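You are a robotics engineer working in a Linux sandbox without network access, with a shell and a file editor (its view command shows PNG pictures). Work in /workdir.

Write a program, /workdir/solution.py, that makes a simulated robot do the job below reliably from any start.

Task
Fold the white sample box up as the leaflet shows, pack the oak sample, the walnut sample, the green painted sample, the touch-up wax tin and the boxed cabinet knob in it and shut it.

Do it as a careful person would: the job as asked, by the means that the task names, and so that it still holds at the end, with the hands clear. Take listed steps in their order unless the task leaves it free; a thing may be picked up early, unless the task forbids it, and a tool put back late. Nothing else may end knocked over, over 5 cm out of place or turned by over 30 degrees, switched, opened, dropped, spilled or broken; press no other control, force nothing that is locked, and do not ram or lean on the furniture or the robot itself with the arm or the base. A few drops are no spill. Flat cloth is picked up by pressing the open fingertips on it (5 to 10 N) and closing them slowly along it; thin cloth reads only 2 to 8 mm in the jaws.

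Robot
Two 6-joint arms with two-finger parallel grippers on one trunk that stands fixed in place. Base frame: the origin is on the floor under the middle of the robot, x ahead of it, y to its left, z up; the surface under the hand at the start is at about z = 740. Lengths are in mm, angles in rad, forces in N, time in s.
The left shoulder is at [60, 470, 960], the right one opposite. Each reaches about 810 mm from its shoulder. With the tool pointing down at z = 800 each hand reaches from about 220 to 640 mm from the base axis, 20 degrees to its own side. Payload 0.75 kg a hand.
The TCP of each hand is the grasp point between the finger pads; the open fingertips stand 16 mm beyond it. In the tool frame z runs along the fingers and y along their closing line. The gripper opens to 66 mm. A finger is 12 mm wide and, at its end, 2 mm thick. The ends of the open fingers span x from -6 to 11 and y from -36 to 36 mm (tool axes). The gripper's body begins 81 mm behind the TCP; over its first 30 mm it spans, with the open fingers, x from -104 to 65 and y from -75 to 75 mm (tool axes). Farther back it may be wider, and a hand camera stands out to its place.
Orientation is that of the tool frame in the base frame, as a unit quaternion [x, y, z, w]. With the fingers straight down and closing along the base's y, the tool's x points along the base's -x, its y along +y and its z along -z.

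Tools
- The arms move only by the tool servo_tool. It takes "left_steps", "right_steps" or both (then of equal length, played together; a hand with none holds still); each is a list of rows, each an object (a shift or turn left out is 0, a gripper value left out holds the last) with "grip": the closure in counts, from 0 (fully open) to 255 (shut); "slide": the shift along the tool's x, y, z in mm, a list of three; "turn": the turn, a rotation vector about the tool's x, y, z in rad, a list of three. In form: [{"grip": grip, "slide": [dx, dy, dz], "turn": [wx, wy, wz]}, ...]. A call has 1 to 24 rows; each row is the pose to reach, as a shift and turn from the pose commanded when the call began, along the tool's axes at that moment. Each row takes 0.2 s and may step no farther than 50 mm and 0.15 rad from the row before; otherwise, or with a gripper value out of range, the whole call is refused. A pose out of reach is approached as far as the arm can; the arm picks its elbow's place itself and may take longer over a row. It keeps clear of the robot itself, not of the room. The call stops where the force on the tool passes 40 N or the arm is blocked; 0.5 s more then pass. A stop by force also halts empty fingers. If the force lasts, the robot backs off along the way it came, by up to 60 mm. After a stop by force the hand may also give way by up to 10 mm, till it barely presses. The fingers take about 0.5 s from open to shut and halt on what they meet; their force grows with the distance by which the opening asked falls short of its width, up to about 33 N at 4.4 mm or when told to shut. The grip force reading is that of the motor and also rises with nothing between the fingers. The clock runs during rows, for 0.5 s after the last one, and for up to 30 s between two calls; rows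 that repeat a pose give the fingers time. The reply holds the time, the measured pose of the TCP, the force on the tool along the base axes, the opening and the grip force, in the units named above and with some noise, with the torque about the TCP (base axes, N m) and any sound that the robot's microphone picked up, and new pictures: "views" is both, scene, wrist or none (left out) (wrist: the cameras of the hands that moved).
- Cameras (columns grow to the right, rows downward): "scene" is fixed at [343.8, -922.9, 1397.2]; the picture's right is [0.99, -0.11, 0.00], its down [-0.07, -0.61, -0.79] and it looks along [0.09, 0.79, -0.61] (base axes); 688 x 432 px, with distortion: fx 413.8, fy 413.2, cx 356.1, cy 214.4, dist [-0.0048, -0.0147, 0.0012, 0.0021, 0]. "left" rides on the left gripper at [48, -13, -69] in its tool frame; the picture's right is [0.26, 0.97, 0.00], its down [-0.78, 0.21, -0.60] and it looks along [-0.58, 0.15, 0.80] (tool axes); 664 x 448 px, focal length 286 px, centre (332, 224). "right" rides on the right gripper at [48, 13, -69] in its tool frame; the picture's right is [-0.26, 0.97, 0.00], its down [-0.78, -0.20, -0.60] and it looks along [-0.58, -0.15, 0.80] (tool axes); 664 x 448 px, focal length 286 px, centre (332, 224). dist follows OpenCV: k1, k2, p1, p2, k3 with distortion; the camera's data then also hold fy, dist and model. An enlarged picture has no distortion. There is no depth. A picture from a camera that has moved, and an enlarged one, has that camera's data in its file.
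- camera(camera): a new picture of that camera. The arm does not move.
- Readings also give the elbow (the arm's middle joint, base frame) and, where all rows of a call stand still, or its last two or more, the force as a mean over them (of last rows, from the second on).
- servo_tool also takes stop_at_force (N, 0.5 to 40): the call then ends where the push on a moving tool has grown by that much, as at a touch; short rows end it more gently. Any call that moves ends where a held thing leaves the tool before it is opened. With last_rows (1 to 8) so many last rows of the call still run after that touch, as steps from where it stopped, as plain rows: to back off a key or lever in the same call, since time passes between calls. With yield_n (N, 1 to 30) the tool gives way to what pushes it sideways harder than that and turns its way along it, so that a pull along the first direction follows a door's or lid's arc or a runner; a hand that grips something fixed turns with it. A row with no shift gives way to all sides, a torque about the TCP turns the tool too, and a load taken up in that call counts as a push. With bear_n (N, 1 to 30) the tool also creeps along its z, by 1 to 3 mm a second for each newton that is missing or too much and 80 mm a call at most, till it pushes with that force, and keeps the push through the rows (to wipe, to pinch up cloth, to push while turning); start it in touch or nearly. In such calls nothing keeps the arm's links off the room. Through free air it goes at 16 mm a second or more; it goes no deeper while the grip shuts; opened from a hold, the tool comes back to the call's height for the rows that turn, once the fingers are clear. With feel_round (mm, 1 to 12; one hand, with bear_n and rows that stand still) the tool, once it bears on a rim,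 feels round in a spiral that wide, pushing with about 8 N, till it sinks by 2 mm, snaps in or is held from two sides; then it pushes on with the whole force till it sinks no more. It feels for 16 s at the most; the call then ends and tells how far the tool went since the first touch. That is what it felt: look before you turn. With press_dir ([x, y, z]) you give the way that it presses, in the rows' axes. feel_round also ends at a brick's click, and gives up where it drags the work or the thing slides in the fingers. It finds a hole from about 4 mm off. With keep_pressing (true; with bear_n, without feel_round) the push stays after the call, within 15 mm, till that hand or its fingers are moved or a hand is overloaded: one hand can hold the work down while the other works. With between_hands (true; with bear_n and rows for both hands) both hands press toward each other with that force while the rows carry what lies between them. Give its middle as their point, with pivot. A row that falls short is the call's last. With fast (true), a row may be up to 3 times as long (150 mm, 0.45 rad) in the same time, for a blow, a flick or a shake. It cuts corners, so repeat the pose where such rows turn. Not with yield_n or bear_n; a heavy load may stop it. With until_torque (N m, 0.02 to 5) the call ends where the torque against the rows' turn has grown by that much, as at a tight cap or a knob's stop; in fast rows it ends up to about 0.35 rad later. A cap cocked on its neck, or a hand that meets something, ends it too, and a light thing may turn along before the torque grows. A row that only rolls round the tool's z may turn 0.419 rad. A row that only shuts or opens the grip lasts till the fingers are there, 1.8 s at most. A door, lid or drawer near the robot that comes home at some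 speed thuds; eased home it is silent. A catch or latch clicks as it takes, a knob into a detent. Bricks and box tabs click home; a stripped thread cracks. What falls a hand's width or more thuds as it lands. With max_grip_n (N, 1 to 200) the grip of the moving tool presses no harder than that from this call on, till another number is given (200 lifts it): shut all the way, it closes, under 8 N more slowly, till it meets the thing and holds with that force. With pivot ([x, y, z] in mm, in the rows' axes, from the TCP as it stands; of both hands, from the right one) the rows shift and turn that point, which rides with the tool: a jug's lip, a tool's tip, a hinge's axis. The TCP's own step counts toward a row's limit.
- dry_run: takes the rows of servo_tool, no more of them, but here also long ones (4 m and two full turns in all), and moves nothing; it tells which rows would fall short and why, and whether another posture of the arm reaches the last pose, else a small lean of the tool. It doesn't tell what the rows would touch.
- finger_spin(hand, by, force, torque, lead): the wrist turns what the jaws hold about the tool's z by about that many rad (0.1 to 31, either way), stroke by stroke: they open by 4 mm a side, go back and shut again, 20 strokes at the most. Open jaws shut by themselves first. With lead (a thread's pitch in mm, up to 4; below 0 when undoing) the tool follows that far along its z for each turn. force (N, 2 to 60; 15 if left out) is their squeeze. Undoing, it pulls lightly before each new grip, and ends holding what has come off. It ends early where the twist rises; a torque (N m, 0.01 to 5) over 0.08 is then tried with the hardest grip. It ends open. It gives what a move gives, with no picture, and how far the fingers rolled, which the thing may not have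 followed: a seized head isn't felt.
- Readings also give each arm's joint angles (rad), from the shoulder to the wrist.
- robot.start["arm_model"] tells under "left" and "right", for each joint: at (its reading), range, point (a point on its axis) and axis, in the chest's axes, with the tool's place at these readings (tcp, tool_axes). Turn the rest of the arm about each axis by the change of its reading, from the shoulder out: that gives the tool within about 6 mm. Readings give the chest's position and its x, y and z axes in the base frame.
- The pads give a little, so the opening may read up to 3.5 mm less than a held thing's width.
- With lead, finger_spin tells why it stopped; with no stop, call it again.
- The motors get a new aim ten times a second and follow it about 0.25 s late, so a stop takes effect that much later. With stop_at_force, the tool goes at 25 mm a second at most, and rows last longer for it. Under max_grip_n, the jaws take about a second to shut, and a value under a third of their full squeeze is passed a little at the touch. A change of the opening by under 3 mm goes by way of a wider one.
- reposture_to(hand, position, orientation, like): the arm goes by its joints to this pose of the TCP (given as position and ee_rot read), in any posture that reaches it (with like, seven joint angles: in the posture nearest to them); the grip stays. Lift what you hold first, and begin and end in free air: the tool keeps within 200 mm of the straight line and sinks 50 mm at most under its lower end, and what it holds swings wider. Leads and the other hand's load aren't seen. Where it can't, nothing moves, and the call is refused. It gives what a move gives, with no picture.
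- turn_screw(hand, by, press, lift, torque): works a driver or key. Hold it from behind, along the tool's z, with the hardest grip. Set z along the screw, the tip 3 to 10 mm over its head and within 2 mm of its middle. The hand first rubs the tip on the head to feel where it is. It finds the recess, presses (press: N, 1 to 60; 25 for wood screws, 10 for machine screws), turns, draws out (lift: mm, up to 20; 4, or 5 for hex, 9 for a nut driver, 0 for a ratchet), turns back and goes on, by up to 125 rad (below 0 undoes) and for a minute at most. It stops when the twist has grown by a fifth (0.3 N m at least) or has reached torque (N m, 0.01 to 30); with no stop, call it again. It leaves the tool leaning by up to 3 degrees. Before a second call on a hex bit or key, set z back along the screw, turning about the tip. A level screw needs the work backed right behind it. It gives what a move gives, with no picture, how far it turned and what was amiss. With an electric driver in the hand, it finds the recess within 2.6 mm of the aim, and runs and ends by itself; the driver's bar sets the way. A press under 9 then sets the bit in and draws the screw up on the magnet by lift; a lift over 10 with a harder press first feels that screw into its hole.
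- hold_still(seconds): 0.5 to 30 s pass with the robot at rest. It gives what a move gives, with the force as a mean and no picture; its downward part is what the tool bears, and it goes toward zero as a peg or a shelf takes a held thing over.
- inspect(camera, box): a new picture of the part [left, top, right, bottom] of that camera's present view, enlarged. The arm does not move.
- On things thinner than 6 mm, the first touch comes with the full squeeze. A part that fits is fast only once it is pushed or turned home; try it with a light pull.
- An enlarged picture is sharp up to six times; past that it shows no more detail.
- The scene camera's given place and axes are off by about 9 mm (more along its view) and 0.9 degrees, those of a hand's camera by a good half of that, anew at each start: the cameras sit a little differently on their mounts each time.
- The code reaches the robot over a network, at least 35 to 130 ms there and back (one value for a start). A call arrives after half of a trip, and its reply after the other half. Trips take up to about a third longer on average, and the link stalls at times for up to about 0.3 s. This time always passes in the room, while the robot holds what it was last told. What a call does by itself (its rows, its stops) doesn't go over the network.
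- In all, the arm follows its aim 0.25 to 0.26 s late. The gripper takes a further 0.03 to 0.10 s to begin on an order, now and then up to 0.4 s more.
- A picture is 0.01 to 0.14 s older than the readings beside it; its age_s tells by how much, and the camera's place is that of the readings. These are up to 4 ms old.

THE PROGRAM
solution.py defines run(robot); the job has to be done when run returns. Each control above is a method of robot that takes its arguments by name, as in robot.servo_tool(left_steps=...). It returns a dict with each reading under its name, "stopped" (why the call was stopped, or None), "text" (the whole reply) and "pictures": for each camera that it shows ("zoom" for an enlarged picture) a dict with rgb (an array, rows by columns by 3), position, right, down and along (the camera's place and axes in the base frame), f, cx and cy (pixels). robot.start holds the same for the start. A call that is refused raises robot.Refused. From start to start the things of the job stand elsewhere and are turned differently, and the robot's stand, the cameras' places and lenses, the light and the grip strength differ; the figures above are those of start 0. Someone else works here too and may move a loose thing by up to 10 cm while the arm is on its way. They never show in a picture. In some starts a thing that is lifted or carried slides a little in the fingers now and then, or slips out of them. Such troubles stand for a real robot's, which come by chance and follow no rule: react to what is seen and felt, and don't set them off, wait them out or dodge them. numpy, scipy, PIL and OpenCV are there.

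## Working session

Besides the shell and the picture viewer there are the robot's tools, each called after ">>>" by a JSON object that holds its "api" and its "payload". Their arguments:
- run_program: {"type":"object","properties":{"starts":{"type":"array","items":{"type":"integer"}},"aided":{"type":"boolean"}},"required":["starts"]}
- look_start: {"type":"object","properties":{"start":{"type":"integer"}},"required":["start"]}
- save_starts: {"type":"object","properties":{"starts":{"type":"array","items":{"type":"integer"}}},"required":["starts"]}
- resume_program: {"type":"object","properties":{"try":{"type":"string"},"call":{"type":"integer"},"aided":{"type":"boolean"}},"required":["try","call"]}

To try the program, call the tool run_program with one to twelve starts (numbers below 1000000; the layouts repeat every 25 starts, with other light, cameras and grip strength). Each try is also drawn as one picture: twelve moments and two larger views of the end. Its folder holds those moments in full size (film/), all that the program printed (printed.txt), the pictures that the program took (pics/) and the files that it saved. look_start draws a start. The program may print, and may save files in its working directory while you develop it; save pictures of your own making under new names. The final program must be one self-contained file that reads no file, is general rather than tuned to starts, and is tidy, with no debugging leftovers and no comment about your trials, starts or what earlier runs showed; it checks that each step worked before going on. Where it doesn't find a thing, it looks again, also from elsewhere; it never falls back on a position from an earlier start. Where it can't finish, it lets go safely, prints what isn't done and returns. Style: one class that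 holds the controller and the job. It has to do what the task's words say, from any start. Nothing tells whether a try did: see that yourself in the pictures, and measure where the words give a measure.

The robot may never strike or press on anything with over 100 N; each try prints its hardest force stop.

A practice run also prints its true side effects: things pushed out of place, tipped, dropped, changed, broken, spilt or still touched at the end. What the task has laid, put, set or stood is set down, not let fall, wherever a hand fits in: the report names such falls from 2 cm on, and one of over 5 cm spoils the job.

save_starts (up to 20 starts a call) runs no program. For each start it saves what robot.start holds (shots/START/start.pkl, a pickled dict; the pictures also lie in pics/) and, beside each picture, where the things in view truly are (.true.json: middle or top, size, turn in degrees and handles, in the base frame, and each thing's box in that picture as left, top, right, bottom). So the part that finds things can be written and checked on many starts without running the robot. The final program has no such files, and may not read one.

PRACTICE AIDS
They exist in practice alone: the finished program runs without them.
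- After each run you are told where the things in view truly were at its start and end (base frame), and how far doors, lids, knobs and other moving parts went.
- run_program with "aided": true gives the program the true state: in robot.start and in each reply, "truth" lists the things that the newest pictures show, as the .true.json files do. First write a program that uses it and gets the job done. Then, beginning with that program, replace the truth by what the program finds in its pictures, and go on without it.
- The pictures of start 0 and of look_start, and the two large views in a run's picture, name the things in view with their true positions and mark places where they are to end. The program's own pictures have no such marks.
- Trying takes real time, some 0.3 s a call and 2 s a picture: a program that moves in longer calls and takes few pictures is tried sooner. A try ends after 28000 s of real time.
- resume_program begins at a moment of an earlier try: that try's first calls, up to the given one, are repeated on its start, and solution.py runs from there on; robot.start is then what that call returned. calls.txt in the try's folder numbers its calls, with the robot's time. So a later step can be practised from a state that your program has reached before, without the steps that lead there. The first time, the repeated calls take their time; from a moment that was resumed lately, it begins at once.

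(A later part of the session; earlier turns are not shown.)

```bash
cd /workdir/dev; cat p4_look.py p8_dev.py
```

```text
    # ------------------------------------------------------------------ looking about

    def viewpoint(self, hand, target, distance, out=10, side=0, roll=0):
        """A point from which a hand's camera sees a place, leaning as near to the wish as the arm can, or None."""
        obstacles = self.obstacles()
        for change, farther in sorted(product(range(-40, 50, 10), (0, 40, 90, 160)), key=lambda c: abs(c[0]) + c[1] / 2):
            back = pose(np.eye(3), np.multiply([0.25, 0, -1], distance + farther))
            point = pointing(hand, target, out + change, side, roll) @ back, OPEN, NO_FORCE
            found = self.survey(hand, [point])
            if found and found[1] > 8 and point[0][2, 3] > TABLE + 55 and self.apart(found[0], obstacles) > 25:
                return point
        return None

    def look(self, points):
        """Views from those of these viewpoints that there are."""
        points = {hand: point for hand, point in points.items() if point}
        if not points:
            return []
        self.swing(points)
        return self.pictures(*points)

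    def overview(self):
        """Views of the whole table from high above it."""
        views = []
        for waist, shoulder in ((0.75, -0.55), (0.1, -0.55), (0.1, -0.15), (0.5, -0.15), (0.95, -0.1)):
            q = np.array([waist, shoulder, 1.55 - shoulder, 0, 1.55, 0])
            self.travel({hand: q * MIRROR[hand] for hand in HANDS}, dict.fromkeys(HANDS, OPEN))
            views += self.pictures(*HANDS)
        return views

    def find_blank(self, views):
        """Finds the flat blank, with its lid to either side; the box's frame is mirrored if it is to the right."""
        options = []
        for way in (1, -1):
            self.box, self.errors = pose(np.diag([1.0, way, 1]), [400, 0, TABLE]), {h: np.zeros(18) for h in HANDS}
            self.match_box(views, np.radians(np.arange(-90, 90, 4)), 260)
            self.fit(views, (35, 35, 25, 25, 15, 15, 8, 4), arms=True)
            found, shown = self.agreement(views)
            options.append((found / (shown + 10), way, self.box, self.errors))
        share, way, self.box, self.errors = max(options)
        self.back, self.front = HANDS[::way]
        return share > 0.6

    def calibrate(self, views):
        """Views the blank's rim from many sides, and so finds the errors of the arms and their cameras."""
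        for hand in HANDS:
            self.rest(OTHER[hand])
            for u, v, *manner in ((-40, -150, 90, 20, 0, 60), (0, -150, 110, 20, -30, 30), (0, 90, 130, 30, 0, 80),
                                  (0, -60, 190, 45, 0, 0), (0, -150, 110, 20, 30, -30), (80, -130, 80, 20, 0, -20),
                                  (40, -170, 80, -5, 0, -90)):
                target = apply(self.box, [u, v if hand == self.front else 160 - v, 0])
                views += self.look({hand: self.viewpoint(hand, target, *manner)})
            self.learn_camera([view for view in views if view.hand == hand])
        self.fit(views, (25, 25, 15, 15, 8, 4, 3), arms=True)
        found, shown = self.agreement(views)
        return found > 0.7 * shown

    def sight_thing(self, name, view):
        """The places where a view shows a thing: rows of how well it fits, and its pose."""
        (kind, *_, height), eye = THINGS[name], self.camera_at(view.hand, view.q)[:3, 3]
        patches = cv2.morphologyEx(np.uint8(self.kinds(view) == kind), cv2.MORPH_OPEN, np.ones((2, 2)))
        inner, sightings = cv2.erode(view.clear, np.ones((5, 5))), []
        for contour in cv2.findContours(patches, cv2.RETR_EXTERNAL, cv2.CHAIN_APPROX_SIMPLE)[0]:
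            pixels = cv2.convexHull(contour)[:, 0]
            rays = np.c_[(pixels - view.centre) / view.f, np.ones(len(pixels))] @ self.camera_at(view.hand, view.q)[:3, :3].T
            seen = np.float32(eye + rays * (TABLE + height - eye[2]) / np.minimum(rays[:, 2:], -0.01))[:, :2].copy()
            area, middle = cv2.contourArea(seen), (seen.min(axis=0) + seen.max(axis=0)) / 2
            if not 500 < area < 9000 or self.on_table(middle) < 0:
                continue

            def misfit(x):
                ways = apply(pose(rot_z(x[2] / 30), [*x[:2], TABLE]), coloured_corners(name)) - eye
                model = cv2.convexHull(np.float32(eye + ways * (TABLE + height - eye[2]) / ways[:, 2:])[:, :2].copy())
                shared = cv2.intersectConvexConvex(model, seen)[0]
                return -min(1, shared / (cv2.contourArea(model) + area - shared))

            guess = min((np.r_[middle, 30 * angle] for angle in np.arange(0, np.pi, 0.1)), key=misfit)
            best = minimize(misfit, guess, method="Nelder-Mead",
                            options={"initial_simplex": guess + 5 * np.eye(4, 3), "xatol": 0.2, "fatol": 0.01})
            place = pose(rot_z(best.x[2] / 30), [*best.x[:2], TABLE])
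            whole = (inner[pixels[:, 1], pixels[:, 0]].all()
                     and self.first_card(eye, apply(place, thing_points(name) * [1.1, 1.1, 1])).min() > 1)
            sightings.append((-best.fun * (1 if whole else 0.7), place))
        return sightings

    def map_table(self, views):
        """Finds the table's outline and the leaflet that stands on it."""
        maps = np.array([self.from_above(view) for view in views])
        blank = panel_at(apply(np.linalg.inv(self.box), GROUND.reshape(-1, 3))).reshape(maps.shape[1:]) > 0
        bare = (maps == BARE).any(axis=0)
        free = cv2.morphologyEx(np.uint8(bare) | cv2.dilate(np.uint8(blank), np.ones((3, 3))), cv2.MORPH_OPEN, np.ones((9, 9)))
        parts = cv2.connectedComponents(free)[1]
        beside = cv2.dilate(np.uint8(blank), np.ones((9, 9))) == 0
        self.table = cv2.convexHull(np.float32(GROUND[(parts == np.median(parts[blank])) & beside, :2]))
        top = cv2.fillConvexPoly(np.zeros_like(free), np.int32(cell_of(self.table)), 1)
        chart = np.float32((maps == CARD).any(axis=0) & ~bare & ~blank) * top - (bare | blank)
        strip = np.array(mirrored([(50, -LEAFLET_WIDTH / 2), (50, LEAFLET_WIDTH / 2)]))
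        angle, place = best_match(chart, [strip], 24, np.radians(np.arange(-30, 31, 1.5)),
                                  cv2.erode(top, np.ones((1, 51))) > 0)
        if chart[tuple(np.int32(cell_of(place))[::-1])] > 0:
            self.leaflet = pose(rot_z(angle), place) @ pose(np.eye(3), [-50, 0, 0])

    def note_things(self, views, names=THINGS, least=0.76):
        """Notes the things that these views show well, and gives their names."""
        noted = []
        for name in names:
            sightings = [sighting for view in views for sighting in self.sight_thing(name, view)]
            quality, place = max(sightings, key=lambda sighting: sighting[0], default=(0, None))
            if quality > least:
                self.things[name] = place
                noted.append(name)
        return noted

    def get_bearings(self):
        """Finds the blank, the errors of the arms, the table and the things."""
        views = self.overview()
        for hand in HANDS:
            self.learn_camera([view for view in views if view.hand == hand])
        if not self.find_blank(views):
            return False
        self.map_table(views)
        if not self.calibrate(list(views)):
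            return False
        self.map_table(views)
        self.note_things(views)
        return True

    def steady_panels(self, creases=()):
        """The panels that hang neither on these creases nor on one that swings free, and are not in deep shade."""
        steady = ["floor"]
        for name, panel in PANELS.items():
            if panel[0] in steady and name not in creases and name not in self.swinging:
                steady.append(name)
        return [name for name in steady if not (self.locked and name in EARS + ["floor"])]

    def follow_box(self, views, panels=None):
        """Fits the box's pose to the views, and keeps the result if most of these panels' rims are found."""
        before, panels = self.box, panels or self.steady_panels()
        self.fit(views, (25, 25, 12, 6, 3), panels=panels)
        found, shown = self.agreement(views, panels)
        if found < 0.6 * shown + 3:
            self.box = before
        return self.box is not before

    def track_box(self, views, creases=()):
        """Finds the box near its last place, and searches out the angles of these creases."""
        before, panels = self.box, self.steady_panels(creases)
        if not self.follow_box(views, panels):
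            self.match_box(views[:1], np.radians(np.arange(-36, 37, 3)), 130)
            if not self.follow_box(views, panels):
                self.box = before
                raise Unfinished("the box is not in sight")
        for name in creases:
            expected, scores = self.angles[name], {}
            for angle in sorted({*range(-44, 140, 4), expected}):
                if angle >= 0 or name in EARS:
                    self.angles[name] = angle
                    found, shown = self.agreement(views, [name], 4)
                    scores[angle] = 1.6 * found - 0.6 * shown - abs(angle - expected) / 25
            self.angles[name] = max(scores, key=scores.get)
        loose = [name for name, angle in self.angles.items() if angle and not (self.locked and name in LOCKED)]
        self.fit(views, (5, 3, 3), [name for name in PANELS if name in loose or name in creases], self.steady_panels())

    def view_box(self, rear=90):
        """Views of the box from both hands, some way off; the back hand aims so far behind its middle."""
        for hand in HANDS:
            self.lift(hand)
        views = self.look({hand: self.viewpoint(hand, apply(self.box, (0, v, 20)), 235, 15)
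                           for hand, v in ((self.front, -20), (self.back, rear))})
        if not views:
            raise Unfinished("the box is out of the cameras' reach")
        return views

    def watch_box(self, creases=()):
        """Looks where the box is and how these creases stand; gives the names of the things seen."""
        views = self.view_box(240 if any(name in creases for name in WINGS + ["flap"]) else 90)
        self.track_box(views, creases)
        return self.note_things(views)

import pickle, json, os, time, re, zlib, sys
np.set_printoptions(precision=1, suppress=True, linewidth=200)
SHORT={'left side':'LS','right side':'RS','left front ear':'LFE','right front ear':'RFE','left back ear':'LBE','right back ear':'RBE','front wall':'FW','wall top':'WT','inner wall':'IW','back wall':'BW','lid':'LID','left lid wing':'LW','right lid wing':'RW','lid flap':'FLAP'}
def mine(k,m):
    s={'L':-m,'R':m}.get(k[0])
    return {'FW':'front','WT':'top','IW':'inner','BW':'back','LID':'lid','FLAP':'flap'}.get(k) or (('side',s) if k[1]=='S' else ('wing',s) if k[1]=='W' else ('ear',s,1 if k[1]=='B' else -1))
class Counting:
    def __init__(self,robot): self._r=robot;self.start=robot.start;self.Refused=robot.Refused;self.calls=0;self.truth={};self.fresh={}
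    def __getattr__(self,k):
        def f(**a):
            r=getattr(self._r,k)(**a);self.calls+=1
            if r.get('pictures') and r.get('truth'): self.fresh={t['name'].replace('white sample box','').strip():t for t in r['truth']};self.truth.update(self.fresh)
            return r
        return f
class Stop(Exception): pass
class Dev(BoxPacker):
    snaps=True;until=99;limit=99
    def __init__(s,robot):
        super().__init__(Counting(robot));s.out=open('notes.txt','w');s.n=0;s.scene=None;s.states={};s.stage=0;s.depth=0;s.nv=0
        if STATE:
            d=pickle.loads(zlib.decompress(STATE));s.robot.calls=d.pop('calls');s.__dict__.update(d);s.depth=0
        s.fails=0
    def dump(s):
        d={k:v for k,v in s.__dict__.items() if k not in('robot','out','states','reading','until','snaps','limit','trace')};d['calls']=s.robot.calls
        return zlib.compress(pickle.dumps(d))
    def save(s): s.states[s.n]=s.dump();pickle.dump(s.states,open('states.pkl','wb'))
    def keep(s,views,*extra):
        s.nv+=1;pickle.dump((s.dump(),[{**v.__dict__,'rgb':cv2.imencode('.png',v.rgb)[1],'kinds':None,'clear':None} for v in views],extra),open('v%03d.pkl'%s.nv,'wb'))
    def note(s,*a): print('t%.0f'%s.reading['time_s'],*a,file=s.out,flush=True)
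    def local(s,h): return apply(np.linalg.inv(s.box),s.tip(h)[:3,3])
    def play(s,tracks,**k):
        try: super().play(tracks,**k)
        except Unfinished as e: s.note('STOP',e,[(s.local(h),s.reading[h+'_ft_force']) for h in HANDS],*['\n'+l for l in s.reading['text'].splitlines() if 'reach' in l]);raise
        finally:
            F=[np.linalg.norm(s.reading[h+'_ft_force']) for h in HANDS]
            if max(F)>31: s.note('  force',np.array(F),sys._getframe(3).f_code.co_name,sys._getframe(4).f_code.co_name)
            if 'heard' in s.reading['text']: s.note('heard',s.reading['text'].partition('heard')[2].splitlines()[0])
    def true_pose(s):
        T=s.robot.fresh;m=np.sign(np.linalg.det(s.box))
        if '' not in T: return None
        M={'left side':(-111.5,0),'right side':(111.5,0),'front wall':(0,-91.5),'back wall':(0,91.5)}
        X=np.array([(0,0)]+[M[k] for k in M if k in T]);Y=np.array([T['']['centre'][:2]]+[T[k]['pivot'][:2] for k in M if k in T])
        x=X-X.mean(0);y=Y-Y.mean(0);a=np.radians(T['']['yaw'])
        a=np.arctan2((x[:,0]*y[:,1]-x[:,1]*y[:,0]).sum()+4000*np.sin(a),(x*y).sum()+4000*np.cos(a))
        return pose(rot_z(a)@np.diag([m,1,1]),[*(Y.mean(0)-rot_z(a)[:2,:2]@X.mean(0)),TABLE])
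    def compare(s,all=False,show=()):
        T=s.robot.fresh;m=int(np.sign(np.linalg.det(s.box)));B=s.true_pose();yaw=lambda B:np.degrees(np.arctan2(B[1,0],B[0,0]))
        x='box %.0f %.0f %.1f'%(*s.box[:2,3],yaw(s.box))
        if B is not None: x+=' err %.1f %.1f %.1f'%(*(s.box-B)[:2,3],yaw(s.box)-yaw(B))+(' tilt%d'%T['']['tilt'] if T['']['tilt']>1 else '')
        for k,a in SHORT.items():
            p=s.angles[mine(a,m)]
            if k in T and (abs(T[k]['now']-p)>4 or mine(a,m) in show or all and abs(T[k]['now'])>1): x+=' %s%.0f/%.0f'%(a,p,T[k]['now'])
            elif mine(a,m) in show: x+=' %s%.0f/?'%(a,p)
        return x
    def snap(s,tag,centre=(0,40,40),size=260,say=False):
        if s.scene is None: s.scene={k:v for k,v in s.robot.start['pictures']['scene'].items() if k!='rgb'}
        s.n+=1
        if s.snaps:
            sc=s.scene;c=apply(s.box,centre)-sc['position'];z=c@sc['along'];u=c@sc['right']/z*sc['f']+sc['cx'];v=c@sc['down']/z*sc['f']+sc['cy'];w=size/z*sc['f']
            r=s.robot.inspect(camera='scene',box=[int(max(0,u-w)),int(max(0,v-w)),int(min(688,u+w)),int(min(432,v+w))])
            cv2.imwrite('s%03d_%s.jpg'%(s.n,re.sub(r'\W+','_',tag)),r['pictures']['zoom']['rgb'][...,::-1])
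            if say: s.note('  #%d'%s.n,tag,s.compare())
        s.save()
    def move(s,ways,*a,**k):
        super().move(ways,*a,**k);f=sys._getframe(1);by=(f.f_back if f.f_code.co_name=='go' else f).f_code.co_name
        if by in s.trace: s.snap(by,(0,0,60),200,say=True);s.note('     ',*[(s.local(h),s.jaws(h)) for h in HANDS])
    trace=()
    def wait(s,t):
        super().wait(t);s.snap(sys._getframe(1).f_code.co_name,say=True)
    def track_box(s,views,creases=()):
        s.keep(views,creases)
        try: super().track_box(views,creases)
        finally: s.note('  v%d'%s.nv,sys._getframe(1).f_code.co_name[:5],s.compare(show=creases),'ag %.0f/%.0f'%s.agreement(views))
    def follow_box(s,views,*a):
        by=sys._getframe(1).f_code.co_name
        if by!='track_box': s.keep(views,())
        r=super().follow_box(views,*a)
        if by!='track_box' or not r: s.note('  v%d'%s.nv,by[:5] if r else 'LOST',s.compare(),'ag %.0f/%.0f'%s.agreement(views))
        return r
    def watch_lid(s):
        super().watch_lid();s.note('  v%d shut?'%s.nv,s.compare(show=['back','lid','flap']))
    def view_box(s,*a):
        V=super().view_box(*a)
        if sys._getframe(1).f_code.co_name=='watch_lid': s.keep(V,())
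        return V
    def note_things(s,views,*a):
        before=dict(s.things);by=sys._getframe(1).f_code.co_name
        if by!='watch_box': s.keep(views)
        r=super().note_things(views,*a);x=[]
        for n in r:
            t=s.robot.fresh.get(n);P=s.things[n];e=np.r_[P[:2,3]-t['centre'][:2],0 if 'tin' in n else (np.degrees(np.arctan2(P[1,0],P[0,0]))-t['yaw']+90)%180-90] if t else np.zeros(3)
            if by!='watch_box' and n==getattr(s,'cur',n) or np.abs(e).max()>9 or n not in before or gap(before[n],P)[0]>15: x.append('%s %.0f %.0f err %s'%(n[:4],*P[:2,3],e if t else '?'))
        if x or by!='watch_box': s.note('  v%d'%s.nv,by[:5],'; '.join(x))
        return r
    def find_thing(s,name): s.cur=name;super().find_thing(name)
    def carry(s,name,plan,rise):
        s.cur=name;s.note('  carry',name[:4],plan[0],plan[1][:2,3],plan[2][:2,3]);return super().carry(name,plan,rise)
    def rake(s,name,k): s.note('  rake',name[:4]);super().rake(name,k)
    def held_patch(s,name,hand,place):
        p=super().held_patch(name,hand,place);s.keep([s.last_view(hand)],name,place);t=s.robot.fresh.get(name,{})
        if place[2,3]>TABLE+20: s.note('  v%d held'%s.nv,name[:4],'iou %.2f'%((p&Dev.P).sum()/max(1,(p|Dev.P).sum())),p.sum(),'jaws',Dev.J,s.jaws(hand),'tilt',t.get('tilt'),'dz %.0f'%(t.get('centre',[0,0,0])[2]-s.tip(hand)[2,3]))
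        Dev.P,Dev.J=p,s.jaws(hand);return p
    def drag_box(s,p): s.note('  drag to %.0f %.0f %.0f'%(*p[-1][:2,3],np.degrees(np.arcsin(p[-1][1,0]))));super().drag_box(p)
    def tow_box(s,p): s.note('  tow to %.0f %.0f %.0f'%(*p[:2,3],np.degrees(np.arcsin(p[1,0]))));super().tow_box(p)
    def map_table(s,views):
        super().map_table(views);s.keep(views)
    def stages(s): return list(super().stages())[s.stage:s.until]
    def attempt(s,what,step,*a):
        def logged():
            if s.depth==1: s.snap(what)
            s.note('>'*s.depth,what,'#%d'%s.n)
            try: r=step()
            except Unfinished as e:
                s.note('!!',what,e);s.snap('trouble',say=True);s.fails+=1
                if s.fails>=s.limit: raise Stop
                raise
            if not r and s.depth==1:
                s.note('!! not done');s.fails+=1
                if s.fails>=s.limit: s.snap('undone',say=True);raise Stop
            return r
        s.depth+=1
        try: super().attempt(what,logged,*a)
        finally: s.depth-=1
        if s.depth==0: s.stage+=1
    def run(s):
        try: super().run()
        except Stop: return
        s.snap('end');s.note('END #%d'%s.n,s.compare(True),{k[:4]:apply(np.linalg.inv(s.true_pose()),t['centre']).round().tolist() for k,t in s.robot.truth.items() if k in THINGS} if s.true_pose() is not None else '')
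```

```bash
cd /workdir/dev; cat p5_fold.py
```

```text
    # ------------------------------------------------------------------ ways round the card

    def fork(self, hand, crease, way, lean):
        """Makes points for jaws that stand across a crease. A point gives the outer fingertip's place (with a
        span below 0 the inner one's), the jaws' tilt, their span and the force, and another opening if need be."""
        way, slant = np.array([*way, 0.0]), leaning(*lean) + UP
        sign = way[1] or way[0] * (-1 if hand == self.front else 1)

        def point(out, z, tilt=0, span=60, inward=0, down=0, opening=None):
            cos, sin = cos_sin(tilt)
            across = way * cos + UP * sin
            place = np.array([*crease, z + 5 * np.linalg.norm(slant)]) + way * out - across * span / 2
            return self.at(place, way * sin - UP * cos + slant, sign * across,
                           abs(span) if opening is None else opening, -way * inward - UP * down)
        return point

    def wall_fork(self, u=0):
        return self.fork(self.front, (u, -91.5), (0, -1), (5, 0))

    def flap_fork(self, name):
        """The hand, the fork and a sketch of the way for a flap, with the least lean that reaches well."""
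        at_front, shift, leans, width = FLAPS[name]
        hand, options = self.front if at_front else self.back, []
        for lean in leans:
            fork = self.fork(hand, np.add(PANELS[name][1], shift), PANELS[name][2], lean)
            sketch = [fork(width + 4, 85, -5), fork(width + 6, 0, -5), fork(-3, 3, 27, -width, opening=OPEN),
                      fork(0, 45, -5), fork(-40 if name != "flap" else -15, 25, -5), fork(20, 80)]
            options.append((min(self.margin(hand, sketch), 12), hand, fork, sketch))
            if options[-1][0] == 12:
                break
        return max(options, key=lambda option: option[0])[1:]

    def ear_finger(self, name):
        """The hand, makers of points beside and on an ear, and a sketch of the way that sweeps it round."""
        _, side, end = name
        hand, options = self.back if end > 0 else self.front, []
        for lean in (15, 20, 26, 30):
            def beside(u, v, z, force=NO_FORCE, lean=lean):
                return self.at((side * (u - 30), end * v, z), leaning(0, -end * lean), (end, 0, 0), 60, force * [side, end, 1])

            def on(angle, z=8, force=0, beside=beside):
                cos, sin = cos_sin(angle)
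                off = 1.5 + 5 * abs(sin)
                return beside(112 - 50 * sin + off * cos, 88.2 + 50 * cos + off * sin, z, -force * np.array([cos, sin, 0]))

            sketch = [beside(150, 105, 85), beside(150, 105, 8), on(-10), on(45), on(100), on(150), beside(140, 70, 42)]
            options.append((min(self.margin(hand, sketch), 12), hand, beside, on, sketch))
            if options[-1][0] == 12:
                break
        return max(options, key=lambda option: option[0])[1:]

    def on_lid(self, back, lid, radius, lean, force=0, forward=0, off=0):
        """A point for the back hand's shut fingers on the outside of the lid."""
        panel = folded({"back": back, "lid": lid})["lid"]
        return self.at(apply(panel, (0, 146.6 + radius, -2 - off)), leaning(8, -lean), (1, 0, 0), 0,
                       panel[:3, 2] * force - [0, forward, 0])

    def on_flap(self, rise, opening, depth=28):
        """A point for the back hand's jaws round the lid's flap, with the lid risen by so many degrees."""
        panel = folded({"back": max(0, rise - 9), "lid": min(rise, 12), "flap": self.angles["flap"] + 3 - rise / 5})["flap"]
        return self.at(apply(panel, (0, 319.7 + depth, 1.5)), -panel[:3, 1], -panel[:3, 2], opening)

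    def sketch(self, step):
        """Some points for each hand that outline a step."""
        wall = self.wall_fork()
        if step == "lid":
            return {self.front: [wall(12, 85, 0, 30), wall(2, 30, 0, 10), wall(20, 35, -50, 0), wall(-15, 70, -62, 0)],
                    self.back: [self.on_flap(60, 0), self.on_flap(25, 36), self.on_flap(0, 36, 95), self.on_flap(0, 36),
                                self.on_lid(90, 68, 155, 50), self.on_lid(25, 0, 260, 30), self.on_lid(5, 0, 205, 50),
                                self.on_lid(22, 0, 135, 78), self.on_lid(88, 10, 145, 78)]}
        hand, *_, points = self.ear_finger(step) if step in EARS else self.flap_fork(step)
        if step == "inner":
            points = points[:3] + [wall(-40, 58, -10, 34), wall(90, 122), wall(2, 20, 0, 10), wall(2, 36, -60, 48), wall(66, 9, -52, 52),
                                   wall(105, 36, -55, 48)]
        holds = [apply(self.box, (*place, 5)) for place in holding_places(step)]
        nearest = min(holds, key=lambda place: np.linalg.norm(place - SHOULDER[OTHER[hand]]))
        lean = np.interp(np.linalg.norm((nearest - SHOULDER[OTHER[hand]])[:2]), [450, 620], [10, 34])
        return {hand: points, OTHER[hand]: [(pointing(OTHER[hand], nearest, lean), 0, NO_FORCE)]}

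    # ------------------------------------------------------------------ placing the box

    @contextmanager
    def supposing(self, box):
        """Lets plans be made as if the box lay elsewhere."""
        true_box, self.box = self.box, box
        try:
            yield
        finally:
            self.box = true_box

    def box_at(self, x, y, yaw=0):
        """A pose of the box; y and the turn are mirrored with its frame."""
        mirror = np.diag([1.0, np.sign(np.linalg.det(self.box)), 1])
        return pose(mirror @ rot_z(np.radians(yaw)), mirror @ [x, y, TABLE])

    def card_rim(self):
        """The rims of all panels as they stand, in the box's frame."""
        poses = np.linalg.inv(self.box) @ self.panel_poses()[RIMS[::2, 0].astype(int)]
        return np.einsum("nij,nj->ni", poses[:, :3, :2], RIMS[::2, 1:3]) + poses[:, :3, 3]

    def ease(self, step):
        """The least margin that the arms have in a step."""
        return min(self.margin(hand, points) for hand, points in self.sketch(step).items())

    def best_place(self, steps, home):
        """The pose near home that suits the first of these steps, and the next ones as far as may be."""
        rim, worth = self.card_rim(), {}

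        def value(offset):
            if offset not in worth:
                with self.supposing(self.box_at(*np.add((*home, 0), offset))):
                    room = min(self.leaflet_room(apply(self.box, rim)).min() - 25, self.on_table(self.box[:3, 3]) - 115, 0)
                    eases = np.minimum([self.ease(step) for step in steps], 12)
                    worth[offset] = (eases[0] + room + 0.12 * np.maximum(eases[1:], -20).sum()
                                     - np.linalg.norm(np.multiply(offset, [0.02, 0.015, 0.15])))
            return worth[offset]

        best = max(product((-30, 0, 30), (-60, 0, 60), [0]), key=value)
        while True:
            around = [tuple(np.add(best, sign * step)) for step in np.diag([6, 15, 3]) for sign in (1, -1)]
            last, best = best, max([best] + around, key=value)
            if best == last:
                return self.box_at(*np.add((*home, 0), best))

    def arrange(self, steps, home, within=80):
        """Sees to it that the box lies where the arms can do the first of these steps, with nothing in the way."""
        rim, overshoot = self.card_rim(), 1.15
        for attempt in range(6):
            if (self.ease(steps[0]) > 3 and close(self.box, self.box_at(*home), within, within / 450)
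                    and self.leaflet_room(apply(self.box, rim)).min() > 15):
                break
            start, goal = self.box, self.best_place(steps, home)
            if close(start, goal, 5 + 2 * attempt, 0.025):
                break
            low = rim[rim[:, 2] < 30] * [1, 1, 0] + 20 * UP
            swept = np.vstack([apply(blend(start, goal, t), low) for t in np.linspace(0.3, 1.1, 7)])
            self.make_way(np.c_[swept, np.full(len(swept), 5)])
            if self.locked:
                self.tow_box(goal)
            else:
                self.drag_box([blend(self.box, goal, t) for t in np.linspace(0, overshoot, 8)])
            self.box = goal
            self.watch_box()
            wanted, moved = (apply(box, rim) - apply(start, rim) for box in (goal, self.box))
            overshoot = np.clip(overshoot / max(0.1, np.sum(moved * wanted) / np.sum(wanted ** 2)), 1, 2.2)
        swept = [self.survey(hand, points) for hand, points in self.sketch(steps[0]).items()]
        if not all(swept):
            raise Unfinished("the box is out of reach")
        self.make_way(np.vstack([balls for balls, _ in swept]))

    def grip_wall(self, force, down=0):
        """The front hand grips the locked front wall."""
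        wall = self.wall_fork()
        self.rest(self.back)
        self.swing({self.front: wall(50, 130)})
        self.confirm_box(self.front)
        self.go(self.front, [wall(12, 85, 0, 30), wall(12, 30, 0, 30), *[wall(2, 30, 0, 10, opening=0)] * 4,
                             wall(2, 30, 0, 10, 0, down, 0)], max_grip_n=force)

    def tow_box(self, goal):
        """Slides the box over the table by its front wall."""
        wall = self.wall_fork()
        self.grip_wall(15)
        self.box = goal
        self.go(self.front, [wall(2, 30, 0, 10, opening=0)] * 2 + [wall(12, 30, 0, 30)] * 2, 80)

    def drag_box(self, path):
        """Slides the blank along a path, with one hand on its floor and one on its lid."""
        start, goal = path[0], path[-1]
        card, grips = card_points(self.angles), {}
        for hand, rows in ((self.front, (-35, 0, 30)), (self.back, (260, 220, 180))):
            options = []
            for u, v, lean in product((0, -45, 45), rows, (0, 15, 30)):
                worst = 15
                for box in start, goal:
                    found = self.survey(hand, [(pointing(hand, apply(box, (u, v, z)), lean), 10, NO_FORCE) for z in (4, 85)])
                    worst = min(worst, found[1], self.apart(found[0], apply(box, card))) if found else -100
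                options.append((worst - lean / 10 - abs(u) / 40 - abs(v - rows[0]) / 30, u, v, lean))
            grips[hand] = max(options)[1:]

        def points(hand, *stations):
            u, v, lean = grips[hand]
            pull = unit(apply(goal, (u, v, 0)) - apply(start, (u, v, 0)))
            return [(pointing(hand, apply(box, (u, v, z + lean / 12)), lean), 10, along * pull - down * UP)
                    for box, z, down, along in stations]

        self.swing({hand: points(hand, (start, 85, 0, 0))[0] for hand in HANDS})
        self.confirm_box(*HANDS)
        self.move({hand: points(hand, (start, 70, 0, 0), (start, 70, 0, 0), (start, 15, 0, 0), (start, 3, 0, 0),
                                (start, 3, 5, 0)) for hand in HANDS})
        self.move({hand: points(hand, *((box, 3, 5, 3) for box in path + [goal]), (goal, 3, 0, 0), (goal, 20, 0, 0))
                   for hand in HANDS}, 40)

    def confirm_box(self, *hands):
        """Takes a last look before the hands go down, and ends the step if the box is not where it was."""
        before, views = self.box, self.pictures(*hands)
        ends, openings = dict(self.aim), dict(self.opening)
        if not (self.follow_box(views) and close(before, self.box, 10, 0.06)):
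            self.box = before
            self.watch_box()
            if not close(before, self.box, 10, 0.06):
                raise Unfinished("the box has moved")
            self.travel(ends, openings)

    # ------------------------------------------------------------------ folding

    def take_hold(self, step, hand):
        """Brings a hand over its work, and the other one down on the card to hold it."""
        way, holder = self.sketch(step)[hand], OTHER[hand]
        shapes = [{step: angle} for angle in (90, 120, 150)] if step in SIDES + WINGS else [{}]
        _, place, fingers, across = self.holding_pose(holder, holding_places(step), self.survey(hand, way)[0], shapes)

        def holding(z, force=0):
            return self.at((*place, z), fingers, across, 3, -force * UP)

        self.swing({holder: holding(85), hand: way[0]})
        self.confirm_box(hand)
        self.go(holder, [holding(15), holding(5), holding(5, 16)])

    def pry(self, name, hand, fork):
        """Lifts the edge of a flat flap off the table: the jaws clamp it across its width and tilt."""
        width = FLAPS[name][3]
        inset = 5 if name == "inner" else 7
        span = width + inset

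        def clamp(opening, down=0, inward=0, out=0, rise=0, tilt=-3.2, span=span):
            return fork(out - inset, 3 + rise, tilt, -span, inward, down, opening)

        for _ in range(4):
            self.go(hand, [clamp(span, out=5, rise=8)], 90, max_grip_n=11)
            self.settle(hand)
            self.go(hand, [clamp(span, out=5), *[clamp(span, 3, 0, 5)] * 2, clamp(span, 3, 2.5, 1), *[clamp(span, 3, 4.5, -1)] * 2,
                           clamp(span, 10, 3), clamp(span, 17, 2), *[clamp(span - 20, 17, 2)] * 4], 40)
            self.go(hand, [clamp(span - 20, 17, 2, 2, 0, tilt, span - 2 - tilt / 12)
                           for tilt in (-2.4, -1.6, -0.5, 1, 3, *np.linspace(6, 28, 7))], 40)
            caught = self.jaws(hand) > width - 7
            self.go(hand, [clamp(span - 20, rise=rise, tilt=28, span=span - 3) for rise in (0, 1)]
                    + [clamp(OPEN, rise=3, tilt=28, span=OPEN)] * 4 + [clamp(OPEN, 0, 0, 3, rise, 0, OPEN) for rise in (12, 65)], 80)
            self.angles[name] = 8.0 * caught
            self.follow_box(self.pictures(hand))
            if caught:
                return
        raise Unfinished("the flap does not come off the table")

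    def fold_flap(self, name):
        """Folds a side, a wing or the lid's flap so far over that it springs back to about the angle aimed at."""
        least, aim = (52, 62) if name == "flap" else (84, 95)
        hand, fork, _ = self.flap_fork(name)
        width, angle = FLAPS[name][3], self.angles[name]
        top = min(168, 1.75 * aim - 8 + (8 if angle > 45 else 0))
        self.take_hold(name, hand)
        if angle < 5:
            self.pry(name, hand, fork)

        def under(angle, overlap, force):
            cos, sin = cos_sin(angle)
            return fork(width * cos + 1.5 * sin - 0.15 * overlap, max(0, width * sin - overlap), -4, inward=force)

        def against(angle, force=0):
            cos, sin = cos_sin(angle)
            return fork((width - 10) * cos + 1.5 * sin, 1.5 + (width - 10) * sin - 1.5 * cos, 0, 60, force * sin, -force * cos)

        low = 0.122 * width
        if angle < 45:
            way = [fork(width + 8, 10, -4), fork(width + 5, 0, -4), fork(width + 4, 0, -4, down=3), fork(width, 0, -4, 60, 2, 3),
                   under(7, low, 3), under(15, low + 1, 3), under(23, low + 2, 3), under(33, low + 3, 3),
                   under(45, 10, 2), under(60, 10, 2)]
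        else:
            way = [fork(width * cos_sin(angle)[0] + 15, z) for z in (75, width - 20)]
        self.go(hand, way + [against(a, np.interp(a, [75, 120, 150], [3, 5, 10])) for a in np.linspace(75, top, 6)])
        self.wait(5)
        self.go(hand, [against(a) for a in np.linspace(top - 15, min(70, top / 2), 4)] + [fork(32, 45, -4), fork(32, 80, -4)], 80)
        self.angles[name] = aim
        self.watch_box([name] + [ear for ear in EARS if PANELS[ear][0] == name])
        return self.angles[name] >= least

    def fold_ear(self, name):
        """Sweeps an ear round into the box, and eases its side wall upright again."""
        hand, beside, on, _ = self.ear_finger(name)
        angle = self.angles[name]
        self.take_hold(name, hand)
        if angle < 30:
            way, top = [beside(150, 105, 8), beside(150, 130, 8)] + [on(a) for a in np.linspace(-10, 100, 7)], 150
        else:
            way, top = [on(angle - 25, 75), on(angle - 25), on(100)], 158
        self.go(hand, way + [on(a, force=1) for a in np.linspace(115, top, 3)])
        self.wait(3)
        self.go(hand, [on(a) for a in np.linspace(top, 65, 6)] + [on(65, 75)], 80)
        if hand == self.front:
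            self.go(hand, [beside(u, 70, z) for u, z in ((140, 75), (140, 42), (111.5, 42), (111.5, 42), (132, 42), (132, 80))], 80)
        self.angles[name] = 90
        self.watch_box([PANELS[name][0], name])
        return self.angles[name] > 78

    def roll_front(self):
        """Stands the front wall up, and rolls its top and the inner wall over the ears till both tabs click home."""
        hand, fork, _ = self.flap_fork("inner")
        self.take_hold("inner", hand)
        self.angles.update(dict.fromkeys(FRONT_WALL, 0.0))
        found, shown = self.agreement(self.pictures(hand), ["inner"], 8)
        if "front" not in self.swinging or found > 0.6 * shown:
            self.pry("inner", hand, fork)
        self.swinging.add("front")
        self.angles.update(front=50, top=30, inner=20)
        self.curl_front()
        self.lock_front()
        if self.clicks >= 2:
            self.angles.update(LOCKED)
            self.locked = True
            self.swinging.clear()
        self.watch_box()
        return self.locked

    def curl_front(self):
        """One finger lifts the front wall by its free edge and bends the inner wall over, then goes back outside."""
        hand, wall = self.front, self.wall_fork(-15)
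        self.go(hand, [wall(123, 10, -4)], 90)
        self.go(hand, [wall(120, 0, -4), wall(118, 0, -4, down=3), wall(114, 0, -4, 60, 2, 3)]
                + [wall(out, z, -4, 60, 2) for out, z in ((114, 0), (113, 8), (111, 16), (105, 30), (93, 48))], 40)
        self.go(hand, [wall(72, 68, -4, 60, 1), wall(45, 84, -4, 50, 1), wall(15, 94, -4, 40, 1), wall(-12, 94, -4, 34, 2),
                       wall(-30, 82, -8, 34, 2, 1), wall(-38, 68, -10, 34, 1, 2), wall(-38, 57, -10, 34, 0, 3)], 50)
        self.wait(2)
        self.go(hand, [wall(-34, 78, -10, 34), wall(-15, 108, -10, 34), wall(20, 122, -10, 34), wall(110, 118, -10, 34),
                       wall(125, 70, -35, 40), wall(105, 36, -55, 48)], 100)

    def lock_front(self):
        """One finger stands the front wall up from outside while the other draws the inner wall down and against it."""
        hand, wall = self.front, self.wall_fork()

        def round_wall(angle, down=0, opening=None):
            cos, sin = cos_sin(angle)
            low = np.interp(angle, [-35, 0, 30, 60], [38, 28, 22, 17])
            across, up = 7 + 43 * cos + 1.5 * sin, np.interp(angle, [0, 90], [60, 57]) - 43 * sin + 1.5 * cos - low
            return wall(2, low, -np.degrees(np.arctan2(up, across)), np.hypot(across, up), 4, down, opening)

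        def squeezing(tilt, span, down=0):
            return wall(2, 18, tilt, span, 2, down, 0)

        self.go(hand, [wall(66, 9, -52, 52), wall(42, 10, -52, 52, 1), wall(28, 24, -56, 52, 3), wall(2, 30, -60, 52, 5),
                       round_wall(-18)], 50, max_grip_n=200)
        self.go(hand, [round_wall(0, 5, 60)], 50)
        self.go(hand, [round_wall(10, 6, 60), round_wall(20, 8, 0), round_wall(30, 9, 0)], 30, max_grip_n=7)
        self.go(hand, [round_wall(angle, 10, 0) for angle in (40, 50, 60)], 20)
        self.go(hand, [wall(2, 18, 0, 30, 3, 4, 0), squeezing(4, 24)], 30, max_grip_n=12)
        self.go(hand, [squeezing(4, 16), squeezing(4, 10), squeezing(4, 10)], 30, max_grip_n=200)
        for tilt, down in [(-4, 0), (10, 8)] * 3:
            if self.clicks < 2:
                self.go(hand, [squeezing(tilt, 10, down)] * 3, 30)
        self.go(hand, [wall(1, 18, 3, 10, opening=0), *[wall(1, 18, 3, 10, opening=40)] * 3, wall(1, 85, 0, 10, opening=40)])
```

```bash
cd /workdir/dev; cat p6_job.py
```

```text
    # ------------------------------------------------------------------ handling the things

    def hand_for(self, name):
        return min(HANDS, key=lambda hand: np.linalg.norm(self.things[name][:3, 3] - SHOULDER[hand]))

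    def other_things(self, name):
        return np.vstack([[(0, 0, 0)]] + [apply(place, thing_points(other))
                                          for other, place in self.things.items() if other != name])

    def find_thing(self, name):
        """Looks for a thing where it should be, from several sides, and then all over the table."""
        views = []
        if name in self.things:
            near, target = self.hand_for(name), self.things[name][:3, 3]
            for hand, *manner in ((near, 150, 5), (near, 210, 15, 15, 40), (OTHER[near], 170, 15), (near, 210, 15, -15, -40)):
                views += self.look({hand: self.viewpoint(hand, target, *manner)})
                if name in self.note_things(views[-1:]):
                    return
        if not self.note_things(views, [name], 0.6) and not self.note_things(views + self.overview(), [name], 0.45):
            raise Unfinished(f"the {name} is not in sight")

    def place_worth(self, name, places, keep_off):
        """How well places on the table suit a thing: near it, in easy reach, and away from these points and all else."""
        others = np.vstack([self.other_things(name), apply(self.box, self.card_rim())])
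        reach = np.linalg.norm((places - SHOULDER[self.hand_for(name)])[:, :2], axis=1)
        rooms = [2 * (cdist(places[:, :2], others[:, :2]).min(axis=1) - 62), self.leaflet_room(places) - 90,
                 cdist(places[:, :2], keep_off[:, :2]).min(axis=1) - 60, [2 * (self.on_table(p) - 55) for p in places],
                 places[:, 0] - PEDESTAL_EDGE - 100, 135 - np.abs(reach - 400)]
        return np.minimum(np.min(rooms, axis=0), 10) - 0.03 * np.linalg.norm(places - self.things[name][:3, 3], axis=1)

    def free_poses(self, name, keep_off):
        """Poses for a thing at the place on the table that suits it best."""
        places = GROUND[::3, ::3].reshape(-1, 3)
        place = places[np.argmax(self.place_worth(name, places, keep_off))]
        return [pose(rot_z(k * np.pi / 4), place) for k in range(8)]

    def rake(self, name, keep_off):
        """Draws a thing that the jaws cannot take to a free place, with the fingertips behind it."""
        hand, start, obstacles, options = self.hand_for(name), self.things[name], self.obstacles(name), []
        outline = apply(start, thing_points(name))[:, :2]
        for angle, length, aside in product(range(0, 360, 20), (60, 130), (0, -22, 22)):
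            way, across, _ = rot_z(np.radians(angle)).T
            line = start[:3, 3] + aside * across - np.outer(range(70), way)
            behind = line[np.argmax(cdist(line[:, :2], outline).min(axis=1) > 13)]
            worth = self.place_worth(name, (start[:3, 3] + length * way)[None], keep_off)[0] / 8 - abs(aside) / 3
            for lean, roll in product((0, 15, 30, 40, 47, 54), (0, -90, 90)):
                points = [(pointing(hand, behind + along * way + z * UP, lean - along / 12, 0, roll), 4, NO_FORCE)
                          for along, z in ((0, 55), (0, 9), (length + 8, 9), (length, 55))]
                found = self.survey(hand, points, 0.5)
                if found:
                    room = min(found[1], 2 * self.apart(found[0], obstacles), 10)
                    options.append((room + worth - (lean + abs(roll)) / 100, length * way, points))
        if not options:
            raise Unfinished(f"the {name} is out of reach")
        _, shift, points = max(options, key=lambda option: option[0])
        self.swing({hand: points[0]})
        self.go(hand, points[1:], 70)
        self.things[name] = pose(start[:3, :3], start[:3, 3] + shift)

    def plan_carry(self, name, goals, rise):
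        """A grip that suits both ends, the thing's pose for that grip and the best of these goals; or None."""
        hand, obstacles, width, options = self.hand_for(name), self.obstacles(name), THINGS[name][2], []

        def rated(places, manner, opening):
            for place in places:
                balls, margin = self.survey(hand, [gripping(place, manner, z, opening) for z in (0, rise)], 0.5) or (None, 0)
                if margin > 0 and self.apart(balls[:8:4] + [0, 0, 12, 0], obstacles) > -4:
                    yield min(margin, 3 * self.apart(balls, obstacles) + 15, 15), place

        for manner in manners(name):
            ends = product(rated(alike(name, self.things[name]), manner, width + 14), rated(goals, manner, width + 6))
            options += [(a + b - np.dot(manner, (0.17, 0.01, 0.5)) - 2 * gap(start, goal)[1], manner, start, goal)
                        for (a, start), (b, goal) in ends if b > 0 and (a > 0 or self.in_box(name))]
        for _, manner, start, goal in sorted(options, key=lambda option: -option[0]):
            way = [gripping(blend(start, goal, t), manner, rise) for t in np.linspace(0, 1, 9)]
            if self.margin(hand, [hovering(start, manner)] + way, 0.5) > 0:
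                return manner, start, goal
        return None

    def held_patch(self, name, hand, place):
        """The pixels of the last picture that show a thing in the jaws, at about this pose."""
        view = self.last_view(hand)
        outline = cv2.convexHull(np.int32(self.project(view, apply(place, coloured_corners(name) * [1.2, 1.2, 1]))))
        return cv2.fillConvexPoly(np.zeros_like(self.kinds(view)), outline, 1) & (view.kinds == THINGS[name][0])

    def pick_up(self, name, hand, start, manner, rise):
        """Grips a thing and lifts it; tells whether it still sits in the jaws as it was gripped."""
        width = THINGS[name][2]
        self.go(hand, [gripping(start, manner, 28, width + 14)], 100)
        self.settle(hand, 1.5)
        self.go(hand, [gripping(start, manner, 0, width + 14)] + [gripping(start, manner)] * 5, max_grip_n=25, views="wrist")
        if abs(self.jaws(hand) - width) > 7:
            return False
        gripped = self.held_patch(name, hand, start)
        self.go(hand, [gripping(start, manner, rise)], 100, views="wrist")
        lifted = self.held_patch(name, hand, start @ pose(np.eye(3), rise * UP))
        return np.sum(gripped & lifted) >= 0.7 * np.sum(gripped | lifted)

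    def carry(self, name, plan, rise):
        """Picks a thing up and sets it down as planned, and tells whether it did.
        A thing that has gone from its place is left, and one that slides in the jaws is put back."""
        hand, (manner, expected, goal) = self.hand_for(name), plan
        self.swing({hand: hovering(expected, manner)})
        if name not in self.note_things(self.pictures(hand)):
            self.find_thing(name)
            self.swing({hand: hovering(expected, manner)})
        place = min(alike(name, self.things[name]), key=lambda place: gap(place, expected)[1])
        if not close(place, expected, 15, 0.2):
            return False
        try:
            if self.pick_up(name, hand, place, manner, rise):
                self.go(hand, [gripping(blend(place, goal, t), manner, rise) for t in (0.5, 1, 1)], 200)
                place = goal
                self.go(hand, [gripping(goal, manner, 28)], 100)
                self.settle(hand, 1.5)
        except Unfinished as trouble:
            if "left the tool" in str(trouble):
                self.things[name] = pose(place[:3, :3], [*self.tip(hand)[:2, 3], TABLE])
                raise
            self.lift(hand, rise)
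            self.go(hand, [gripping(place, manner, rise)], 100)
        self.things[name] = place
        self.go(hand, [gripping(place, manner, -0.5)])
        held = self.jaws(hand) > 10
        opening = min(OPEN, max(THINGS[name][2], self.jaws(hand)) + 6)
        self.go(hand, [gripping(place, manner, z, opening) for z in (0, 0, 0, 28)])
        self.lift(hand)
        self.find_thing(name)
        return held and place is goal

    def move_thing(self, name, choices, rise, keep_off):
        """Carries a thing to a pose out of the first of these lists that it can reach, or else rakes it nearer."""
        other = OTHER[self.hand_for(name)]
        if np.abs(self.aim[other] - REST[other]).max() > 0.1:
            self.rest(other)
        for goals in choices:
            plan = self.plan_carry(name, goals, rise)
            if plan:
                return self.carry(name, plan, rise)
        if self.in_box(name):
            return True
        self.rake(name, keep_off)
        self.find_thing(name)
        return False

    def make_way(self, balls):
        """Sets those things aside that are in the way of these balls."""
        work = apply(self.box_at(*FOLDING_PLACE), list(product(range(-190, 191, 20), range(-300, 391, 15), [0])))
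        keep_off = np.vstack([work, balls[balls[:, 2] - balls[:, 3] < TABLE + 40, :3]])

        def in_the_way(name):
            return self.apart(balls, apply(self.things[name], thing_points(name))) < 10

        def set_aside(name):
            self.find_thing(name)
            rise = CARRY_HEIGHT if any(self.angles.values()) else 40
            self.move_thing(name, [self.free_poses(name, keep_off)], rise, keep_off)
            return not in_the_way(name)

        for name in self.nearest_first(self.things):
            if name not in self.stowed and in_the_way(name):
                self.attempt(f"setting the {name} aside", partial(set_aside, name), 7)

    def nearest_first(self, names):
        return sorted(names, key=lambda name: np.linalg.norm(self.things[name][:3, 3] - SHOULDER[self.hand_for(name)]))

    def in_box(self, name):
        points = apply(np.linalg.inv(self.box) @ self.things[name], thing_points(name))
        return self.locked and np.all(np.abs(points[:, :2] + [0, 2]) < [116, 88])

    def spot_for(self, name, u, v, along):
        """The pose in the box, near a planned one, that leaves most room for a thing and the fingers beside it."""
        half = np.array(THINGS[name][1:3]) / 2
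        frame = rot_z(np.arctan2(along[1], along[0]))[:2, :2]
        spots = np.array(list(product(range(-90, 91, 2), range(-60, 61, 2))))
        others = apply(np.linalg.inv(self.box), self.other_things(name))[:, :2]
        beside = (np.abs((spots[:, None] - others) @ frame) - half - [3, 7]).max(axis=2).min(axis=1)
        walls = ([108, 82] - np.abs(spots - [0, 6]) - np.abs(frame @ (half + [8, 24]))).min(axis=1)
        spot = spots[np.argmax(np.minimum(beside, 4) + np.minimum(walls, 0) / 2 - 0.6 * np.linalg.norm(spots - [u, v], axis=1) ** 0.7)]
        way = self.box[:2, :2] @ along
        return pose(rot_z(np.arctan2(way[1], way[0])), apply(self.box, [*spot, 3]))

    def stow(self, name):
        """Sets a thing down in the box, by way of a handier place on the table if need be."""
        self.find_thing(name)
        (places, ways), rim = SLOTS[THINGS[name][1:]], apply(self.box, self.card_rim())
        taken = apply(np.linalg.inv(self.box), self.other_things(name))[:, :2]
        place = max(places, key=lambda place: min(25, cdist([place], taken).min()))
        choices = [alike(name, self.spot_for(name, *place, way)) for way in ways] + [self.free_poses(name, rim)]
        return self.move_thing(name, choices, CARRY_HEIGHT, rim) and self.in_box(name)

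    def pack(self):
        """Packs all things, and then counts them in the box."""
        for name in THINGS:
            if name not in self.things:
                self.find_thing(name)
        over_lid = sum(self.hand_for(name) == self.back for name in THINGS) > 2
        if not self.stowed:
            self.arrange(["lid"], (PACKING_PLACE[0], PACKING_PLACE[1] + 30 * over_lid), 15)
        for name in self.nearest_first(THINGS):
            if name not in self.stowed:
                self.attempt(f"packing the {name}", partial(self.stow, name), 8)
                self.stowed.append(name)
        for name in sorted(THINGS.keys() - self.watch_box()):
            self.find_thing(name)
        self.stowed = list(filter(self.in_box, THINGS))
        return len(self.stowed) == len(THINGS)

    # ------------------------------------------------------------------ shutting

    def lift_lid(self):
        """Lifts the flat lid by its flap, so far that it stays a little off the table."""
        self.swing({self.back: self.on_flap(0, 36, 95)})
        self.go(self.back, [self.on_flap(0, 36)] + [self.on_flap(0, 0)] * 5, max_grip_n=12)
        self.go(self.back, [self.on_flap(rise, 0) for rise in np.linspace(0, 60, 6)], 100)
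        self.wait(3)
        held = self.jaws(self.back) > 1
        self.go(self.back, [self.on_flap(42, 0), self.on_flap(25, 0), *[self.on_flap(25, 36)] * 2, self.on_flap(25, 36, 73)], 100)
        if not held:
            raise Unfinished("the lid's flap is not in the jaws")
        self.angles["back"] = 25
        self.swinging.add("back")

    def raise_lid(self):
        """One hand holds the front wall while the other pushes the lid up from below and over the box."""
        front, back, wall = self.front, self.back, self.wall_fork()
        self.grip_wall(200, 10)
        if "back" not in self.swinging:
            self.lift_lid()
        self.swing({back: self.on_lid(25, 0, 260, 30)})
        self.angles.update(back=50, lid=40)
        self.go(back, [self.on_lid(5, 0, 205, 50), self.on_lid(5, 0, 150, 50), self.on_lid(12, 0, 135, 65)]
                + [self.on_lid(*angles, 140, 78, 1) for angles in np.linspace((22, 0), (88, 10), 6)], 100)
        self.go(front, [wall(2, 30, 0, 10, opening=0), *[wall(12, 30, 0, 30)] * 2, wall(12, 75, 0, 30)], 100)
        self.go(front, [wall(50, 70, -30, 10), wall(20, 35, -50, 0), wall(6, 30, -50, 0)], 100)
        self.go(back, [self.on_lid(90, angle, 155, 84 - angle / 2, 1.5) for angle in (15, 30, 45, 60, 68)], 80)
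        self.wait(3)

    def tuck_flap(self):
        """One hand bends the flap back behind the front wall while the other brings the lid down."""
        front, back, wall = self.front, self.back, self.wall_fork()

        def against(lid, flap, depth=34, force=0, off=0):
            place = apply(folded({"back": 90, "lid": lid, "flap": flap})["flap"], (0, 319.7 + depth, -off))
            push = force * unit([0, 91.5, 50] - place)
            return wall(-91.5 - place[1], place[2], -62, 0, push[1], -push[2])

        self.go(back, [self.on_lid(90, 60, 110, 50, 1.5), self.on_lid(90, 60, 55, 45, 3)], 80)
        self.go(front, [wall(50, 60, -55, 0), against(60, 63, off=25)], 100)
        self.settle(front)
        self.move({front: [against(60, 63), against(61, 70, 34, 1), against(63, 80, 34, 2), against(65, 92, 34, 3.5),
                           against(67, 102, 34, 4.5), against(72, 102, 34, 4.5), against(76, 101, 32, 4.5),
                           against(77, 95, 28, 2), against(77, 90, 28, off=25)],
                   back: [self.on_lid(90, lid, 55, 45, force, forward) for lid, force, forward in (
                       (60, 3, 0), (61, 3, 0), (63, 3, 0.5), (65, 3, 1.5), (67, 3, 2), (72, 3, 2), (76, 3, 2),
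                       (78, 4, 0), (84, 6, 0))]}, 40)
        self.go(front, [wall(10, 100, -40, 0), wall(-25, 110, -30, 0)])

    def shut(self):
        """Shuts the lid with its wings and its flap inside, presses it flush, and sees that it stays so."""
        front, back = self.front, self.back
        tucked = self.angles["lid"] > 80
        if tucked:
            self.rest(back)
            self.swing({front: self.wall_fork()(-25, 110, -30, 0)})
        else:
            self.arrange(["lid"], PACKING_PLACE)
            self.raise_lid()
            self.tuck_flap()
        wall = self.wall_fork()
        self.go(front, [wall(-25, z, -30, 0, 0, 5 if tucked else 2) for z in (62, 59)])
        self.wait(4)
        away = {front: [wall(-25, 75, -30, 0), wall(60, 130, -30, 0)]}
        if not tucked:
            away[back] = [self.on_lid(90, 90, 55, 45, off=25), self.on_lid(90, 90, -130, 45, off=80)]
        self.move(away, 100)
        self.wait(5)
        self.watch_lid()
        return self.angles["lid"] > 89

    def watch_lid(self):
        """Looks how the lid lies when left to itself; it has sprung open if the things show or the wall's top is hidden."""
        sprung, views = (self.box, dict(self.angles)), self.view_box(40)
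        self.angles.update(back=88, lid=92, flap=88)
        self.fit(views, (25, 25, 12, 6), panels=["lid", "top"])
        self.fit(views, (8, 5, 3), ["lid"], ["lid", "top"])
        lid = apply(self.box, list(product(range(-90, 91, 10), range(-70, 71, 10), [57])))
        kinds = np.hstack([sample(self.kinds(view), self.project(view, lid)[None], cv2.INTER_NEAREST) for view in views])
        found, shown = self.agreement(views, ["top"], 4)
        if np.mean(kinds > CARD) > 0.05 or found < 0.3 * shown - 1:
            self.box, self.angles = sprung
            self.track_box(views)

    # ------------------------------------------------------------------ the job

    def let_go(self):
        """Opens the jaws a little and takes the hands straight up."""
        for hand in HANDS:
            with suppress(Unfinished):
                self.play({hand: [(self.aim[hand], min(OPEN, self.jaws(hand) + 12), NO_FORCE)] * 3})
                self.lift(hand, 110)

    def attempt(self, what, step, tries=4, creases=()):
        """Repeats a step till it tells that it has worked, with a fresh look after any trouble."""
        trouble = None
        for _ in range(tries):
            try:
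                if trouble:
                    self.watch_box(creases)
                trouble = None
                if step():
                    return
            except Unfinished as error:
                trouble = error
                self.let_go()
        raise Unfinished(f"{what} did not work" + (f": {trouble}" if trouble else ""))

    def fold(self, steps, home):
        """Does the first of these folds."""
        self.arrange(steps, home)
        if steps[0] == "inner":
            return self.roll_front()
        return self.fold_ear(steps[0]) if steps[0] in EARS else self.fold_flap(steps[0])

    def stages(self):
        """The job as rows of what is done, the step that does it, its tries, and the creases that it bends."""
        yield "finding the blank", self.get_bearings, 3, ()
        for steps, home in (SIDES + EARS + ["inner"], FOLDING_PLACE), (WINGS + ["flap"], LID_PLACE):
            for index, name in enumerate(steps):
                yield (f"folding {title(name)}", partial(self.fold, steps[index:], home), 5,
                       [] if name == "inner" else [name])
        yield "packing the things", self.pack, 3, ()
        yield "shutting the lid", self.shut, 5, ()

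    def run(self):
        stages = list(self.stages())
        try:
            while stages:
                self.attempt(*stages[0])
                del stages[0]
            print("The box is folded up, packed and shut.")
        except Unfinished as trouble:
            print(f"Stopped, as {trouble}. Not done: {', '.join(stage[0] for stage in stages)}.")
            self.let_go()
        with suppress(Unfinished):
            self.rest(*HANDS)
```

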